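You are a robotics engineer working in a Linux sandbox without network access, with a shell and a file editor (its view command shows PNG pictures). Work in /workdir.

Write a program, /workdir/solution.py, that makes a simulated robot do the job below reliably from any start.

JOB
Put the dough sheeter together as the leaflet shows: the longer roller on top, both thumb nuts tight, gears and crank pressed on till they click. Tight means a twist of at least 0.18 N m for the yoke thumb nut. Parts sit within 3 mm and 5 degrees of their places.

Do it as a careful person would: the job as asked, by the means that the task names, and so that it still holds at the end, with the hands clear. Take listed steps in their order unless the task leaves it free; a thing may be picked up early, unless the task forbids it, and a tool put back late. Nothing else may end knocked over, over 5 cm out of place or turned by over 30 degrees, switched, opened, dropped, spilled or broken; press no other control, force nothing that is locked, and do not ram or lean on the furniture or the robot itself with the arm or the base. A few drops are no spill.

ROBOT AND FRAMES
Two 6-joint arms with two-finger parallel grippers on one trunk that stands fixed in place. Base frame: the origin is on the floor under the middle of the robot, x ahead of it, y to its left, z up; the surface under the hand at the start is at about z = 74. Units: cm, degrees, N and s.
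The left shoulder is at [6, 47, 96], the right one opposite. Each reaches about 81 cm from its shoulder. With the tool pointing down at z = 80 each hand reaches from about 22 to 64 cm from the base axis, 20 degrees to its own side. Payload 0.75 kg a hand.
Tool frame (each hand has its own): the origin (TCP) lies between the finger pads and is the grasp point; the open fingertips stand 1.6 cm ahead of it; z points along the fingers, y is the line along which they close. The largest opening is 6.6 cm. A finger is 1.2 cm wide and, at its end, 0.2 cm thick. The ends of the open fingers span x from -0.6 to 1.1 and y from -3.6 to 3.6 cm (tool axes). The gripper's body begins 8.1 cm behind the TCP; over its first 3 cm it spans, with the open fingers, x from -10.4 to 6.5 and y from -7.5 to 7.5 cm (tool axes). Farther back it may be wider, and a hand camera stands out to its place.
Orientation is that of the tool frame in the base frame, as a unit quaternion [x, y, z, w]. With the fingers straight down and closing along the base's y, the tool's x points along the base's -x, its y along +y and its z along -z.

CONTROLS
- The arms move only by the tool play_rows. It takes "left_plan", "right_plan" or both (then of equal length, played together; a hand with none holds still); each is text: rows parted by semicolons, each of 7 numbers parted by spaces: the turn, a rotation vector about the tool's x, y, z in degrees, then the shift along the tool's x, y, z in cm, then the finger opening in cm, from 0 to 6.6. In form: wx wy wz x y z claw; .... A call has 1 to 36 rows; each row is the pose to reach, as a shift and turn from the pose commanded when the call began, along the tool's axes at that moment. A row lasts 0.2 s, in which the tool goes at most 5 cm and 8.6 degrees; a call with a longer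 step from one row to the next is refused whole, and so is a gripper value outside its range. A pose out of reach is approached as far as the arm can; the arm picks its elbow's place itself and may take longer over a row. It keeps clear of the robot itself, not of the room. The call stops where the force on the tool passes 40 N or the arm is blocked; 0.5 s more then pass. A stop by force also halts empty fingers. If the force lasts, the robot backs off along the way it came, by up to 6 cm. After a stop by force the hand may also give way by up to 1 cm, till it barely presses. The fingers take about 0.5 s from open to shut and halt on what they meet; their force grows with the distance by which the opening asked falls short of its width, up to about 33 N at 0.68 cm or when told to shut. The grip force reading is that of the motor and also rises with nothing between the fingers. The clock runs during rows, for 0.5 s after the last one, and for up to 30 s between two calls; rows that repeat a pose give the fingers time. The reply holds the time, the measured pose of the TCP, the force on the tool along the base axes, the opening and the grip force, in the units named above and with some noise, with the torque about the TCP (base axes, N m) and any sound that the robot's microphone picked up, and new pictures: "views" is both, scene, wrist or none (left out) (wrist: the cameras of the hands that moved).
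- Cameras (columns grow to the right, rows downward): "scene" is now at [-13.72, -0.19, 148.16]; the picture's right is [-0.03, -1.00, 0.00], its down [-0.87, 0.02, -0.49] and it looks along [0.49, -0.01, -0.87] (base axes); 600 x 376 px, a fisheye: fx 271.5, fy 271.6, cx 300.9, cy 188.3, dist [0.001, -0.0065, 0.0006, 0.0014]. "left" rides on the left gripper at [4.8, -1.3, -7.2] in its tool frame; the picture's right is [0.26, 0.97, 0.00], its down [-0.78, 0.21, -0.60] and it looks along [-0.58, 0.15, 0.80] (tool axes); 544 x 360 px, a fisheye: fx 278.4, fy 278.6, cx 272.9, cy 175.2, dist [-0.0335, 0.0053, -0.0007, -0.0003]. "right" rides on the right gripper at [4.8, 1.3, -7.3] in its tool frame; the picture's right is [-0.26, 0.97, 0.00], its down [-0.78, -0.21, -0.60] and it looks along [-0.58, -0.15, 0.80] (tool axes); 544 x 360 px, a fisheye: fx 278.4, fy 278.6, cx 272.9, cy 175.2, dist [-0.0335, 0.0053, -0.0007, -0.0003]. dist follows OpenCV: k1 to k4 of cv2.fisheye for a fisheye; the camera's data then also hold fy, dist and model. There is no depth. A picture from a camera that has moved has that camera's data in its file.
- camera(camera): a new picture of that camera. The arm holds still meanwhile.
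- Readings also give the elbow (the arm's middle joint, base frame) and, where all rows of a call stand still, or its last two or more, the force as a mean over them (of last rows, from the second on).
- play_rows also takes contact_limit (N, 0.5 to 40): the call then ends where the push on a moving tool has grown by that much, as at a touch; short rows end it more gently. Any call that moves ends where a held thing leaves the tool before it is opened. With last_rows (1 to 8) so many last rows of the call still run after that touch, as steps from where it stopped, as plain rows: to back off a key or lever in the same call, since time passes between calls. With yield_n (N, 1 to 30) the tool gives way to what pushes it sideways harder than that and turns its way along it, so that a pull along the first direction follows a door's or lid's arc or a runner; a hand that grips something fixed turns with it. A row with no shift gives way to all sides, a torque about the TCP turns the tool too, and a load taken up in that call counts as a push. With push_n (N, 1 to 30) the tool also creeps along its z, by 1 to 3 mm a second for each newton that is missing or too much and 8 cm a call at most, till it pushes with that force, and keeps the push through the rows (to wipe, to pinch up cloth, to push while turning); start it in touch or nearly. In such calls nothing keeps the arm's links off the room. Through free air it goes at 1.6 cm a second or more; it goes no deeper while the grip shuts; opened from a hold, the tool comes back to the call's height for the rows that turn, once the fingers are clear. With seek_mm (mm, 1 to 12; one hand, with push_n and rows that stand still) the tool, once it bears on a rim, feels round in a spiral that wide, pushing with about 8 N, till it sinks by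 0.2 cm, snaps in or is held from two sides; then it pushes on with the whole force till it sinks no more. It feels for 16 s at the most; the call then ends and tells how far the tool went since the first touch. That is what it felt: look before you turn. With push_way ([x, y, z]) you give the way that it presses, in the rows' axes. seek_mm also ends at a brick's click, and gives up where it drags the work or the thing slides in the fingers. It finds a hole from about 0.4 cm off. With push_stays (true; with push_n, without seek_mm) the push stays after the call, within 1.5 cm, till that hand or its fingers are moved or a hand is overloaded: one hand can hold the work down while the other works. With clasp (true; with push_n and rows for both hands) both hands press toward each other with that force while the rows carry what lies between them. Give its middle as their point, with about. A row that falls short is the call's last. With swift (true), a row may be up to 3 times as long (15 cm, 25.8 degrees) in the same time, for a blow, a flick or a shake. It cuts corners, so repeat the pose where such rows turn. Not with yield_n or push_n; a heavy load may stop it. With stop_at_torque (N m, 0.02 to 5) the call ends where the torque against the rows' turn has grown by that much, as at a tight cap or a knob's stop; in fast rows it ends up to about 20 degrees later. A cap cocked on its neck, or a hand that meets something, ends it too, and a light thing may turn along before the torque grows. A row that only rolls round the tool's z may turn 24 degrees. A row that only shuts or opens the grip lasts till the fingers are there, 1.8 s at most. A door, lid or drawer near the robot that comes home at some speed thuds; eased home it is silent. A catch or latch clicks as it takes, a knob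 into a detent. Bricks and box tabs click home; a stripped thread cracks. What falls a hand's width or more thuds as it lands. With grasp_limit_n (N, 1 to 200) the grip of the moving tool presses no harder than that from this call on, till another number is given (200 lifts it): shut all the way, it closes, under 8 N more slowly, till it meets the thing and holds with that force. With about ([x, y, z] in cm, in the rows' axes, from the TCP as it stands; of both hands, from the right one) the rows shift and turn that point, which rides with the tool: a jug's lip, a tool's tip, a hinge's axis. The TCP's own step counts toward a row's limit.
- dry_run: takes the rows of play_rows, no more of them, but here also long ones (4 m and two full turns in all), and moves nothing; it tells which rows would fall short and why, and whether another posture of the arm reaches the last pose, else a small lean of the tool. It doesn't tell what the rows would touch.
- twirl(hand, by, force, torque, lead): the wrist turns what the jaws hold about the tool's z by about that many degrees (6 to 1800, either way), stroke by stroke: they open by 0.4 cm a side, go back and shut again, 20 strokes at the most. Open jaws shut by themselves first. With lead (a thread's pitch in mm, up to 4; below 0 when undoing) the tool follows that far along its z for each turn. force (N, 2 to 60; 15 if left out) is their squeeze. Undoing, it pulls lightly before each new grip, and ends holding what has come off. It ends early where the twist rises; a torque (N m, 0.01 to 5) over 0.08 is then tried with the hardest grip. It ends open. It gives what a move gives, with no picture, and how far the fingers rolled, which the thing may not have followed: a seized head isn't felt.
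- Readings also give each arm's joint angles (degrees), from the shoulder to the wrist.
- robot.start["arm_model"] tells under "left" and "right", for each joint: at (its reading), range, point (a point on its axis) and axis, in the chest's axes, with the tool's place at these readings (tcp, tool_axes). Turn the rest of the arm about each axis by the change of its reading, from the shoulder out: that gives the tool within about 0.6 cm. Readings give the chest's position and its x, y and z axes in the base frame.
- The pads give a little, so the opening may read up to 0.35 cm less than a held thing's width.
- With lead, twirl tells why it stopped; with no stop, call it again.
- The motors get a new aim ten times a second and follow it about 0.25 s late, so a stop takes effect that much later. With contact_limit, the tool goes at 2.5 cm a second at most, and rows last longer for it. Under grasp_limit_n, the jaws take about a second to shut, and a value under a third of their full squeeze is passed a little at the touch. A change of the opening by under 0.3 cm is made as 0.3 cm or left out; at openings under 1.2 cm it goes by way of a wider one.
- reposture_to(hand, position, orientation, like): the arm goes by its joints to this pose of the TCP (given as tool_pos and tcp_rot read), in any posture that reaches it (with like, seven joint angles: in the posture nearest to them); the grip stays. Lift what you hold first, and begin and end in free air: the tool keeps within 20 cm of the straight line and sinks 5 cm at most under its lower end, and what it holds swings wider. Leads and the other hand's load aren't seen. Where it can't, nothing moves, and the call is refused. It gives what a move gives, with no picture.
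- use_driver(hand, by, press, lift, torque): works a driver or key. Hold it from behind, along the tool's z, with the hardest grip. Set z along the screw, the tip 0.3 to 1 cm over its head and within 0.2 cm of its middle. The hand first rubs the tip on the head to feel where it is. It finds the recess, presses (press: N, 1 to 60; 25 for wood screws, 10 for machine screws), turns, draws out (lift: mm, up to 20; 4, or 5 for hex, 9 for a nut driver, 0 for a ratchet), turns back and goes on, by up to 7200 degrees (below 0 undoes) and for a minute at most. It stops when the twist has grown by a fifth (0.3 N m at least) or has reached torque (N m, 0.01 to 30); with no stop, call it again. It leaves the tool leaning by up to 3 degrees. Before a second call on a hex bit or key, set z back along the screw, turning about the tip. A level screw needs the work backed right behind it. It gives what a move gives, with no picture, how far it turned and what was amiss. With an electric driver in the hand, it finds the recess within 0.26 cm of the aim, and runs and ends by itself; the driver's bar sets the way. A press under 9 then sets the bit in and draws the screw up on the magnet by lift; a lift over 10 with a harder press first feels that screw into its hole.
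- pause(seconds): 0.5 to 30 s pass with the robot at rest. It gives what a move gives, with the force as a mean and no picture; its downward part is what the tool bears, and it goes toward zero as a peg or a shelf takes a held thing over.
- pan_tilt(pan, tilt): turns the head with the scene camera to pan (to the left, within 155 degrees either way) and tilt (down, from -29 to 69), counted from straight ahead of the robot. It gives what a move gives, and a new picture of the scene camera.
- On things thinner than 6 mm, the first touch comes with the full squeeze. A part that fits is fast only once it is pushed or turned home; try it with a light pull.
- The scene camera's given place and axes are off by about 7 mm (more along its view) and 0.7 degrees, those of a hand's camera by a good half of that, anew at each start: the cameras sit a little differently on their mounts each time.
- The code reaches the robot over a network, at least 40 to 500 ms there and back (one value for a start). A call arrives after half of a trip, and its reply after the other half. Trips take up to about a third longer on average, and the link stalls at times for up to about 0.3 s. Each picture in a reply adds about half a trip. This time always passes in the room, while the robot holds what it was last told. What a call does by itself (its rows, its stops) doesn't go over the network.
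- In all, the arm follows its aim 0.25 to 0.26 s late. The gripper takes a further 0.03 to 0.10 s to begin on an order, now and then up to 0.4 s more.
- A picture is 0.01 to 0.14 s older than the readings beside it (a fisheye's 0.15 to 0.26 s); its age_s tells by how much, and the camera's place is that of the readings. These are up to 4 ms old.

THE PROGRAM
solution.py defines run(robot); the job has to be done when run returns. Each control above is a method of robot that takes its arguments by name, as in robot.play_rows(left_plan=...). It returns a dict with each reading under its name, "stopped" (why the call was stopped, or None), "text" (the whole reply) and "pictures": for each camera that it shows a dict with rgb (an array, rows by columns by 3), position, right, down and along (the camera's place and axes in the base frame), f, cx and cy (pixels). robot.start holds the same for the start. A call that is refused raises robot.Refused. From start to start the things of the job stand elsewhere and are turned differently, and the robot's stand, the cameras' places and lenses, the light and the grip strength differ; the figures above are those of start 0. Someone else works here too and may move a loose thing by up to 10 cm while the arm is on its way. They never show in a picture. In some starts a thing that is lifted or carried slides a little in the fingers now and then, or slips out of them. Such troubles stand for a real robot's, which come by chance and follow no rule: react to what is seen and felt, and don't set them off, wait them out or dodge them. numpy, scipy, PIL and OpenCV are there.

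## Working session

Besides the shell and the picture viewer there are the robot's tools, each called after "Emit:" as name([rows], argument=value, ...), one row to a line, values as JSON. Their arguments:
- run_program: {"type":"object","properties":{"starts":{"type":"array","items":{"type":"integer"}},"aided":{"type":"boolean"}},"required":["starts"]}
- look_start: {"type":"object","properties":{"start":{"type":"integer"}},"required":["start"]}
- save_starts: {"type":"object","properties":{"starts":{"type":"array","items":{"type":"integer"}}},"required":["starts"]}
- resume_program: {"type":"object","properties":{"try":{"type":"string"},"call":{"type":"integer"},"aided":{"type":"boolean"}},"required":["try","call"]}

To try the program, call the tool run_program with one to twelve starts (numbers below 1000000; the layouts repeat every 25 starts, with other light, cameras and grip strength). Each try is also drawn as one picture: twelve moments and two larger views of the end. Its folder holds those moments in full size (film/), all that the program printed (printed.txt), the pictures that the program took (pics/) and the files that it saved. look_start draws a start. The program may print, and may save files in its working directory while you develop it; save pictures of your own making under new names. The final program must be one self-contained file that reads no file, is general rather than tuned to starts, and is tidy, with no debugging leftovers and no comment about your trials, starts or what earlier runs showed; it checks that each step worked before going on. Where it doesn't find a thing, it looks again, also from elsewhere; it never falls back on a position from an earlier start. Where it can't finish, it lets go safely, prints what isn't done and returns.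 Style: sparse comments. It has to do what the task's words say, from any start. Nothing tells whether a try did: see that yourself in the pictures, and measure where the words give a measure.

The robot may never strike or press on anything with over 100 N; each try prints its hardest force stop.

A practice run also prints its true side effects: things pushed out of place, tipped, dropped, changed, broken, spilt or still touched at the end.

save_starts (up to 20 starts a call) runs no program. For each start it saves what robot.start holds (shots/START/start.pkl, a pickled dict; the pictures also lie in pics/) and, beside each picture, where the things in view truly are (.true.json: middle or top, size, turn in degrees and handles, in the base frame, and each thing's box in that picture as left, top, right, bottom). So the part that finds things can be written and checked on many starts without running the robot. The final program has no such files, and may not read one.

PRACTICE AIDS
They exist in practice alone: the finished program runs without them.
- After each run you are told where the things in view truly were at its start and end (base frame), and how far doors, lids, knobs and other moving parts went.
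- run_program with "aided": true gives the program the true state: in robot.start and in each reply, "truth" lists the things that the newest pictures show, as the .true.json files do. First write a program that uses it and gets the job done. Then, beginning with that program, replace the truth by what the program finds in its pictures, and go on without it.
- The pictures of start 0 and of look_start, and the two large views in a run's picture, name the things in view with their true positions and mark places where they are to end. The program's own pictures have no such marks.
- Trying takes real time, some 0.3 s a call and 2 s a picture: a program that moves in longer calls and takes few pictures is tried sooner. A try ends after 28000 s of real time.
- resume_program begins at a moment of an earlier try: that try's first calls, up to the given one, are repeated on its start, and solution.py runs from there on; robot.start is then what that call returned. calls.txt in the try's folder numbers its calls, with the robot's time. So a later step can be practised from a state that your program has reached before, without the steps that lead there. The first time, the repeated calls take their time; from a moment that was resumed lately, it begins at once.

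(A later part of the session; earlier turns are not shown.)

```bash
cd /workdir && cat src/85_job.py src/83_check.py src/80_handle.py
```

```text
# ---------------------------------------------------------------- the job

class Assembly(Checking):
    def pick_up(self, seat):
        """Ends with a part for the seat in a hand."""
        for _ in range(8):
            self.look_for(self.kinds.values(), min(self.patience, 6))
            self.patience = 6 * self.complete()
            if not any(part.certain for part in self.loose(seat.kind)):
                self.look_for([seat.kind], 15)
            plans = [(Planner(self, part).fetch(seat), part) for part in self.loose(seat.kind) if part.certain]
            if not plans:
                self.doubt = self.top.astype(float)
                raise Setback(f'no {seat.kind.name} was found')
            plans.sort(key=lambda plan: plan[0][0])
            # A yoke that lies awkwardly goes first, while the other can still serve as a rake.
            (cost, first, _), part = plans[-1 if seat.kind.name == 'yoke' and plans[-1][0][0] > 2 * RELAY_COST else 0]
            if part.kind.colour != 'steel' and min(cost, 80) > AWKWARD + 10 * self.raked.count(seat):
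                self.raked.append(seat)
                if self.rake_out(part):
                    continue
            if first is None:
                raise Setback(f'the {seat.kind.name} cannot be reached')
            say(seat.name, 'cost', cost, first.arm.hand, 'direct' if _.site.seat else 'relay', part.centre, 't', self.robot.t, 'call', self.robot.n)  # dbg
            ready = self.hover(part, first)
            if ready:
                return self.take(*ready)
            if not any(norm(other.centre - part.centre) > 0.8 for other in self.loose(seat.kind)):
                self.mishaps.append(first.tool)
        raise Setback(f'no {seat.kind.name} could be taken up')

    def bring(self, seat):
        """Ends with a part for the seat in a hand, just before the seat."""
        if any(part.kind is not seat.kind for part in self.held.values()):
            self.lay_aside()
        for _ in range(8):
            if not self.held:
                self.pick_up(seat)
            (arm, part), = self.held.items()
            stance = Planner(self, part).onward(arm, seat)
            if not stance.site.seat:
                self.lay(stance)
                continue
            self.move(arm, arm.chain.joints(stance.clear), rest=2)
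            view = arm.look()
            if self.check_hold(arm, view):
                return Approach(arm, part, stance, self.frame_near(view, seat), self.frame)
        raise Setback(f'the {seat.name} could not be brought to the frame')

    def put_in(self, approach):
        arm, part, seat = approach.arm, approach.part, approach.seat
        say('  short', approach.short, 'z', arm.tool[:3, 2], arm.hand)  # dbg
        part.seat, part.home = seat, shift(seat.thread * Z) @ self.frame @ approach.home
        arm.way_out = approach.tool(seat.depth + 2)
        self.mishaps.append(approach.tool(approach.short))
        approach.line_up(seat.catches[0])
        for catch in seat.catches:
            approach.feel_past(catch)
        if seat.snaps:
            approach.press_home()
        elif not seat.thread:
            approach.lower()
        say('  down', approach.left, approach.offset, arm.reading('wrist_force'))  # dbg
        self.mishaps.pop()
        self.let_go(arm, arm.width + 0.6)
        part.pose = part.home
        if abs(arm.tool[:3, 1] @ self.frame[:3, :3] @ seat.way) > 0.15:
            arm.way_out = arm.way_out @ shift(-2.5 * Z)
            arm.slide(arm.tool @ shift(-2.5 * Z))
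        arm.back_out()
        if not self.seated(part, arm):
            raise Setback(f'the {seat.name} is not down in its seat')

    def tighten(self, nut):
        home = self.frame @ nut.seat.pose
        turning = Turning(*best_stroke(self, nut, home))
        arm, above = turning.arm, shift(3 * Z) @ turning.tools[0]
        say('tighten', arm.hand, above[:3, 2], turning.angles[-1])  # dbg
        self.go(arm, arm.chain.joints(above), NUT_OPENING)
        pose = self.read_seat(arm.look(), arm, nut)
        height, most = self.shortfall(nut.seat, nut.pose if pose is None else pose), 0
        arm.way_out = above
        for _ in range(int(8 + 12 * 360 / turning.angles[-1])):
            turned, resisted = turning.run_down(height)
            height -= PITCH * turned / 360
            nut.pose = shift(max(height, 0) * Z) @ home
            if height < (0.3 if resisted else -0.25):
                most = max(most, turning.twist_home())
            if most > TIGHT or height < -0.45:
                break
        arm.back_out()
        if most > TIGHT:
            nut.pose = home
        down, name = self.seated(nut, arm, thread=0), nut.seat.name
        if down and most < 0.15:
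            nut.pose = home @ flips(1.2)[1]
            self.take_back(nut)
            raise Setback(f'the {name} spins freely and has to be turned over')
        if not (down and most > TIGHT):
            raise Setback(f'the {name} is not tight on its yoke')

    def fit(self, seat):
        if seat.name == 'red gear':
            mate = self.occupant(self.seats[self.seats.index(seat) - 1])
            phase = untwist(inverse(self.frame @ mate.seat.pose) @ mate.pose)[5]
            seat.turns = spin(Z, 18 - phase) @ turns_about(Z, 36)
        part = self.occupant(seat)
        if part and not self.seated(part):
            self.take_back(part)
        if not self.occupant(seat):
            self.put_in(self.bring(seat))
        if seat.thread:
            self.tighten(self.occupant(seat))

    def persist(self, step, *arguments, tries=7):
        """Repeats a step until it has worked."""
        for left in reversed(range(tries)):
            try:
                self.recover()
                return step(*arguments)
            except (Setback, self.robot.Refused) as setback:
                note('SETBACK', *[a.name for a in arguments], str(setback).split(';')[0][-70:], 'call', self.robot.n)  # dbg
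                if not left:
                    raise Setback(str(setback)) from None

    def assemble(self):
        if self.calibration is None:
            self.persist(self.set_up, tries=3)
        for seat in self.seats:
            if seat not in self.done:
                keep(self, f's{self.seats.index(seat)}')  # dbg
                if seat.name == 'left yoke':
                    with contextlib.suppress(Setback):
                        self.persist(self.gather, tries=3)
                self.persist(self.fit, seat)
                self.done.append(seat)

    def clear_hands(self):
        """Lays down what a hand still holds, and draws both arms back."""
        self.lay_aside()
        for arm in self.arms:
            self.park(arm)


def run(robot):
    job = Assembly(robot)
    try:
        job.assemble()
        print('The dough sheeter is put together.')
    except Setback as setback:
        print(f'Stopped, since {setback}. Not done:', ', '.join(seat.name for seat in job.seats if seat not in job.done))
    try:
        job.persist(job.clear_hands, tries=4)
    except Setback as setback:
        print(f'The hands are not clear: {setback}.')


# ---------------------------------------------------------------- checking a seat

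class Checking(Raking):
    def colour_of(self, view, arm, part, others):
        """How much of what the picture should show of a part has its colour."""
        glance = self.glance(view, arm)
        if glance is None:
            return 0
        pixels = np.argwhere(glance.silhouette(part.kind.painted, part.pose))[:, ::-1]
        pixels = pixels[view.inside(pixels)][::len(pixels) // 300 + 1]
        if not len(pixels):
            return 0
        reach = norm(part.centre - view.eye) + np.linspace(-1, 1, 100) * part.kind.shape.radius
        points = view.eye + view.rays(pixels)[:, None] * reach[:, None]
        inside = part.kind.solid.nearest(carry(inverse(part.pose), points)) < 0
        shown = inside.any(1) & ~view.hidden(points[np.arange(len(points)), inside.argmax(1)], others)
        return view.lookup(glance.shares[part.kind.colour], pixels[shown]).sum() / (shown.sum() + 5)

    def read_seat(self, view, arm, part):
        """The pose of a part in its seat, or on the way into it, if the picture plainly shows it there."""
        seat, shape = part.seat, part.kind.shape
        log_view(self, view, arm, part, 'seated')  # dbg
        tweak = self.frame_near(view, seat) @ inverse(self.frame)
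        others = [(other, tweak @ T) for other, T in self.scenery([part])]
        axes = tweak @ self.frame @ shift(seat.pose[:3, 3])
        along = np.abs(seat.way)
        swings = turns_about(Z, 30) if seat.kind.name == 'crank' else [EYE]
        steps = lattice(np.arange(-0.75, seat.depth + 0.3, 0.15), np.arange(-16, 17, 4) if seat.snaps else [0])
        moves = axes @ twist(np.c_[-steps[:, :1] * seat.way, steps[:, 1:] * along]) @ inverse(axes)
        spread = np.r_[0.04 + 0.16 * along, 0.7 + 4 * seat.snaps * along]
        guesses = [T for swing in swings
                   for T in rank_moves(view, shape, tweak @ part.home @ swing, moves, others, keep=max(3 // len(swings), 1))]
        fits = [fit_edges([view], shape, T, spread, axes, others, (4, 3, 2)) for T in [tweak @ part.pose, *guesses]]
        fit = max(fits, key=lambda fit: fit.quality + 0.08 * (fit is fits[0]))
        colour = self.colour_of(view, arm, Part(part.kind, fit.pose), others)
        say('  seated', fit.quality, fit.support, colour, 'short', self.shortfall(seat, inverse(tweak) @ fit.pose))  # dbg
        if fit.support > 25 and (fit.quality > 0.66 or fit.quality + colour ** 2 / 2 > 0.8):
            return inverse(tweak) @ fit.pose
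        return None

    def shortfall(self, seat, pose):
        middle = seat.kind.shape.centre * (Z if seat.snaps else 1)
        return (carry(seat.pose, middle) - carry(inverse(self.frame) @ pose, middle)) @ seat.way

    def view_seat(self, part):
        """Brings a camera to where it sees much of a seated part, from the side. Returns the arm."""
        shape, others, fingers, choices = part.kind.shape, self.scenery([part]), fingers_shape(OPEN), []
        for arm in self.arms:
            for q in self.viewpoints(arm, np.tile(part.centre, (1500, 1)), (16, 26), lowest=15)[:25]:
                tool = arm.chain.tool(q)
                view = arm.lens.copy(tool @ arm.mount, None)
                view.screens = [(fingers, tool)]
                *_, rate, weights = view.edges(shape, part.pose, others)
                choices.append((np.abs(rate @ self.frame[:3, :3] @ part.seat.way) @ weights / (15 + travel(arm.q, q)), arm, q))
        if not choices:
            raise Setback(f'the {part.seat.name} cannot be looked at')
        _, arm, q = max(choices, key=lambda choice: choice[0])
        self.go(arm, q, OPEN)
        return arm

    def seated(self, part, arm=None, thread=1):
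        """Looks whether a part is down in its seat, a nut but for its thread. One that is not there at all is lost."""
        seat, stuck = part.seat, []
        for look in range(5):
            arm = arm if arm and not look else self.view_seat(part)
            pose = self.read_seat(arm.look(), arm, part)
            if pose is None:
                continue
            if part.clicked or (self.shortfall(seat, pose) < 0.38 + thread * seat.thread and not seat.snaps):
                part.pose = part.pose @ spin(Z, seat.snaps * untwist(inverse(part.pose) @ pose)[5])
                return True
            stuck.append(pose)
            if len(stuck) == 2:
                part.pose = pose
                return False
        if part.clicked:
            return True
        self.forget(part)
        raise Setback(f'the {seat.name} is not in its seat')

    def take_back(self, part):
        """Draws a stuck part out again."""
        seat, planner, turns = part.seat, Planner(self, part), part.kind.turns
        out = -(seat.depth + 3 - self.shortfall(seat, part.pose)) * self.frame[:3, :3] @ seat.way
        site = Site(part.pose @ turns, np.zeros(len(turns)), seat, np.tile(out, (len(turns), 1)))
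        stance = planner.search([site, *planner.relay_sites(80), seat_site(seat, self.frame)], part.kind.grips)[1]
        if stance is None:
            raise Setback(f'the {seat.name} is stuck out of reach')
        self.go(stance.arm, stance.arm.chain.joints(stance.clear), self.widest(part, stance))
        self.take(part, stance)


# ---------------------------------------------------------------- taking, laying down, putting in

class Handling(Survey):
    def widest(self, part, stance):
        """The widest opening, up to a generous one, with which the hand gets to the part."""
        obstacles, way, width = self.obstacles(but=[part]), glide(stance.clear, stance.tool, 1.0), float(stance.grip.widths)
        spares = [s for s in (2.4, 1.8, 1.2) if width + s <= OPEN]
        return width + next((s for s in spares if obstacles.hand_gap(hand_body(round(width + s, 1)), way, 0.3).min() > 0.12), SPARE)

    def hover(self, part, stance):
        """Looks at a part from where its taking begins. Returns part and stance as they now are, if they still serve."""
        arm = stance.arm
        self.go(arm, arm.chain.joints(stance.clear), self.widest(part, stance))
        found = self.observe(arm.look(), arm, part)
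        say('  hover', found and untwist(inverse(shift(part.centre)) @ found.pose @ inverse(part.pose) @ shift(part.centre)), found and found.clarity, len(self.parts))  # dbg
        if found is None or norm(found.centre - part.centre) > 0.8:
            return None
        poses = found.pose @ found.kind.turns
        pose = poses[norm(poses - stance.pose, axis=(1, 2)).argmin()]
        fresh = Planner(self, found).stance(arm, Site(pose[None], np.zeros(1)), stance.grip)
        if fresh.pose is None or norm((fresh.clear - stance.clear)[:3, 3]) > 2:
            return None
        return found, fresh

    def take(self, part, stance):
        arm, opening = stance.arm, self.widest(part, stance)
        if abs(opening - arm.opening) > 0.1:
            arm.grip(opening)
        arm.way_out = stance.clear
        self.mishaps.append(stance.tool)
        arm.slide(stance.tool, pace=1.2, contact_limit=20)
        arm.settle(stance.tool, [0.15, 0.15, 0.1, 2, 2, 2], tries=3)
        say('  at part', err(arm, stance.tool), 'open', arm.opening)  # dbg
        if norm(carry(arm.tool, TIP) - carry(stance.tool, TIP)) > 0.5:
            raise Setback(f'the fingers did not get round the {part.kind.name}')
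        if stance.grip.costs >= MAKESHIFT:
            arm.grip(0, force=6)
        arm.grip(0)
        say('  width', arm.width, 'of', stance.grip.widths, 'z', arm.tool[:3, 2], arm.reading('wrist_force'))  # dbg
        if arm.width < 0.15 or abs(arm.width + 0.1 - stance.grip.widths) > (0.45 if stance.grip.costs < MAKESHIFT else 1.3):
            arm.grip(opening)
            raise Setback(f'the {part.kind.name} is not gripped as meant')
        self.mishaps.pop()
        part.seat, part.clicked = None, False
        centring = shift(-carry(inverse(arm.tool) @ stance.tool, TIP)[1] * Y)
        part.grasp, self.held[arm], arm.load = centring @ inverse(arm.tool) @ part.pose, part, part.kind.weight
        if stance.grip.widths - arm.width > 0.55:
            part.grasp = part.kind.squeezed(part.grasp, arm.width)
        if shoulder_torque(arm.chain.joints(np.array([stance.tool, stance.clear])), arm.load).max() > LIFT_LIMIT:
            self.heave(arm)
        else:
            arm.back_out(pace=1.5)
        self.check_hold(arm, arm.look())

    def heave(self, arm):
        """Lifts a load that lies too far out for the shoulder: the elbow raises it and the wrist draws it in."""
        obstacles, body = self.obstacles(), self.body(arm)
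        bent = arm.q - min(11, arm.q[2] - 21) * np.eye(6)[2]
        raised = arm.chain.joints(shift((arm.chain.links(bent)[3] - arm.chain.links(arm.q)[3])[:3, 3]) @ arm.tool)
        q = raised + self.rng.uniform([0, 0, -4, -30, 0, -30], [0, 0, 25, 30, 75, 30], (600, 6))
        q = q[slack(q) > 2]
        costs = np.maximum(shoulder_torque(q, arm.load), LIFT_LIMIT - 0.4) + 0.002 * norm(q - raised, axis=1)
        path = next((way for way in (joint_line(raised, end) for end in q[costs.argsort()])
                     if obstacles.gap(arm.chain, body, way[::-1], 1.3).min() > 1.2), [raised])
        say('  heave', arm.q, raised, path[-1], shoulder_torque(np.array([arm.q, path[-1]]), arm.load))  # dbg
        arm.follow(np.vstack([joint_line(arm.q, raised), path]), pace=1.5, rest=2)
        arm.way_out = None

    def check_hold(self, arm, view):
        """Whether the held part still sits in the fingers as it did; its grasp is brought up to date."""
        part, tips = self.held[arm], arm.tool @ shift(TIP)
        shape, expected, others = part.kind.shape, arm.tool @ part.grasp, self.scenery()
        log_view(self, view, arm, None, 'hold')  # dbg
        if arm.width < 0.15:
            raise Setback(f'the {part.kind.name} is not in the fingers')
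        firm = fit_edges([view], shape, expected, [0.05, 0.03, 0.02, 0.3, 0.3, 0.6], tips, others, (4, 3, 2))
        moves = tips @ twist(lattice(np.arange(-0.8, 0.81, 0.1), [0], np.arange(-0.3, 1.01, 0.1), [0], np.arange(-42, 43, 6), [0])) @ inverse(tips)
        fits = []
        for guess in tips @ spin(Y, np.array([0, 60, -60, 120, -120, 180])) @ inverse(tips) @ expected:
            fits += [fit_edges([view], shape, T, [0.15, 0.04, 0.15, 1, 5, 1], tips, others, (4, 3, 2))
                     for T in [guess] + rank_moves(view, shape, guess, moves, others)]
            loose = max(fits, key=lambda fit: fit.quality)
            if max(firm.quality, loose.quality) > 0.45:
                break
        slid = loose.quality > 1.2 * firm.quality
        for _ in range(3 * slid):
            loose = max(loose, fit_edges([view], shape, loose.pose, [0.3, 0.04, 0.3, 2, 5, 2], tips, others, (7, 4, 3, 2)),
                        key=lambda fit: fit.quality)
        say('  hold', 'SLID' if slid else '', untwist(inverse(tips) @ firm.pose @ inverse(expected) @ tips), 'q', firm.quality, '| loose', untwist(inverse(tips) @ loose.pose @ inverse(expected) @ tips), loose.quality)  # dbg
        part.pose, part.steady = (loose.pose, loose.quality > 0.52) if slid else (firm.pose, firm.quality > 0.35)
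        part.grasp = inverse(arm.tool) @ part.pose
        dbg('hold', view, [(shape, part.pose)], carry(tips, np.zeros(3)), 120)  # dbg
        return part.steady and not slid

    def let_go(self, arm, opening):
        part = self.held.pop(arm)
        part.pose, arm.load = arm.tool @ part.grasp, 0.0
        arm.grip(opening)

    def lay(self, stance):
        arm = stance.arm
        part = self.held[arm]
        self.move(arm, arm.chain.joints(stance.clear))
        arm.way_out = stance.clear
        arm.slide(shift(0.4 * Z) @ stance.tool, pace=1.2)
        arm.slide(shift(-0.15 * Z) @ stance.tool, pace=0.3)
        say('  laid', stance.pose[:3, 3], err(arm, stance.tool), arm.reading('wrist_force'))  # dbg
        self.let_go(arm, self.widest(part, stance) + 0.1)
        part.pose = shift((TABLE - part.kind.lowest(stance.pose)) * Z) @ stance.pose
        arm.back_out()
        self.observe(arm.look(), arm, part)

    def lay_aside(self):
        for arm, part in list(self.held.items()):
            self.lay(Planner(self, part).aside(arm))

    def give_up(self, arm):
        """Opens the hand. A part that was entering its seat is looked for there first, any other on the table."""
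        part = self.held[arm]
        self.let_go(arm, arm.width + 0.6)
        if part.seat:
            part.pose = part.home
        else:
            self.forget(part)

    def recover(self):
        """After a setback: backs out into free air. A hand that stays caught lets go."""
        for arm in self.arms:
            for attempt in range(4):
                if arm in self.held and (arm.width < 0.15 or attempt == 2):
                    self.give_up(arm)
                if arm.way_out is None:
                    break
                try:
                    arm.back_out()
                except Setback:
                    arm.resume()
            arm.way_out = None
        for part in self.held.values():
            part.seat = None

    def frame_near(self, view, seat):
        """The frame's pose as this picture has it, which makes up for what the calibration leaves."""
        about = self.frame @ shift(seat.short_by(seat.catches[0].distance)[:3, 3])
        others = [(part.kind.shape, part.pose) for part in self.parts if part.seat or part in self.held.values()]
        fit = fit_edges([view], self.frame_shape, self.frame, [0.1, 0.1, 0.03, 0.15, 0.15, 0.2], about, others, (4, 3, 2))
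        say('  frame', untwist(inverse(about) @ fit.pose @ inverse(self.frame) @ about), 'q', fit.quality, fit.support)  # dbg
        return fit.pose if fit.quality > 0.45 else self.frame


class Approach:
    """A held part on its way into a seat. Distances count back from the seat, twists are in the frame's axes."""

    def __init__(self, arm, part, stance, frame, nominal):
        self.arm, self.part, self.seat, self.frame = arm, part, stance.site.seat, frame
        planned, centre = inverse(nominal) @ stance.pose, part.kind.shape.centre
        self.short = (carry(self.seat.pose, centre) - carry(planned, centre)) @ self.seat.way
        self.home = shift(self.short * self.seat.way) @ planned
        self.origin = self.seat.pose[:3, 3]

    def tool(self, distance, sway=np.zeros(6)):
        return (self.frame @ shift(self.origin - distance * self.seat.way) @ twist(sway) @ shift(-self.origin)
                @ self.home @ inverse(self.part.grasp))

    @property
    def offset(self):
        """How the part stands off its seat, as a twist."""
        return untwist(shift(-self.origin) @ inverse(self.frame) @ self.arm.tool @ self.part.grasp @ inverse(self.home) @ shift(self.origin))

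    @property
    def left(self):
        return -self.offset[:3] @ self.seat.way

    def line_up(self, catch):
        along, before = np.abs(self.seat.way), self.tool(catch.distance + 0.4, catch.lean + np.zeros(6))
        self.arm.slide(before, pace=1.2)
        self.arm.settle(before, np.r_[0.08 + 0.17 * along, 1 - 0.2 * along], self.frame[:3, :3],
                        carry(self.part.grasp @ inverse(self.home), self.origin), tries=3)
        say('  lined up', self.offset)  # dbg

    def snags(self, catch):
        say('  feel', catch.distance, 'left', self.left, self.offset, self.arm.reading('wrist_force'))  # dbg
        return self.left > catch.distance - catch.sink

    def feel_past(self, catch):
        """Presses on. A part that snags is swayed, then drawn back and offered anew a little to one side.

        On a shaft's end it may skid sideways; it then starts farther back, so that the skid takes it over the shaft.
        """
        turn = np.radians(np.arange(0, 361, 30))
        circle, skid = np.c_[np.cos(turn), np.sin(turn), np.sin(2 * turn)] @ catch.sways, np.zeros(6)
        for aside in [np.zeros(6), *0.17 * circle[[6, 0, 3, 9]]]:
            lean = catch.lean + aside - skid
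            if aside.any() or self.left > catch.distance + 0.8:
                self.arm.slide(self.tool(catch.distance + 0.3, lean), pace=0.8, rest=int(aside.any()))
            self.arm.slide(self.tool(catch.distance - catch.press, lean), pace=0.35)
            drift = (self.offset - lean)[:3] * (self.seat.way == 0)
            lean[:3] -= np.clip(drift, -0.3, 0.3)
            for radius in (0.1, 0.18, 0.26)[:2 if aside.any() else 3]:
                if norm(drift) < 0.55 and self.snags(catch):
                    self.arm.follow(self.arm.chain.joints(self.tool(catch.distance - catch.press, lean + radius * circle)), pace=0.14)
            if not self.snags(catch):
                return
            if norm(drift) > 1 and not self.seat.snaps:
                break
            skid[:3] = 0.2 * unit(drift + 1e-9) * (self.seat.snaps and norm(drift) > 0.55)
        raise Setback(f'the {self.seat.name} does not go in')

    def lower(self):
        """Takes the part down to its seat, or to where it is dropped from."""
        goal = self.short if self.short > 0.1 else -0.25
        for more in (0, 0.4):
            self.arm.slide(self.tool(goal - more), pace=0.7)
            if self.left < self.short + 0.35:
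                return
        raise Setback(f'the {self.seat.name} does not go down')

    def press_home(self):
        """Pushes straight and ever harder until the part snaps on."""
        arm, way, trim = self.arm, self.frame[:3, :3] @ self.seat.way, np.zeros(3)
        arm.sounds.clear()
        arm.slide(self.tool(0.05), pace=0.5)
        for force in (9, 16, 21, 25, 29, 33, 37):
            if arm.heard('snap', 'click'):
                break
            felt = arm.push(force * way + trim, carry(self.frame, self.origin))
            say('  press', force, felt, self.offset, arm.sounds)  # dbg
            trim += np.clip(0.5 * (force * way - felt), -2, 2)
        arm.play([arm.slack_aim()])
        self.part.clicked = arm.heard('snap', 'click')
        if not self.part.clicked:
            raise Setback(f'the {self.seat.name} did not click')


def err(arm, goal, pt=TIP): return np.r_[carry(arm.tool, pt) - carry(goal, pt), untwist(arm.tool @ inverse(goal))[3:]]  # dbg
```

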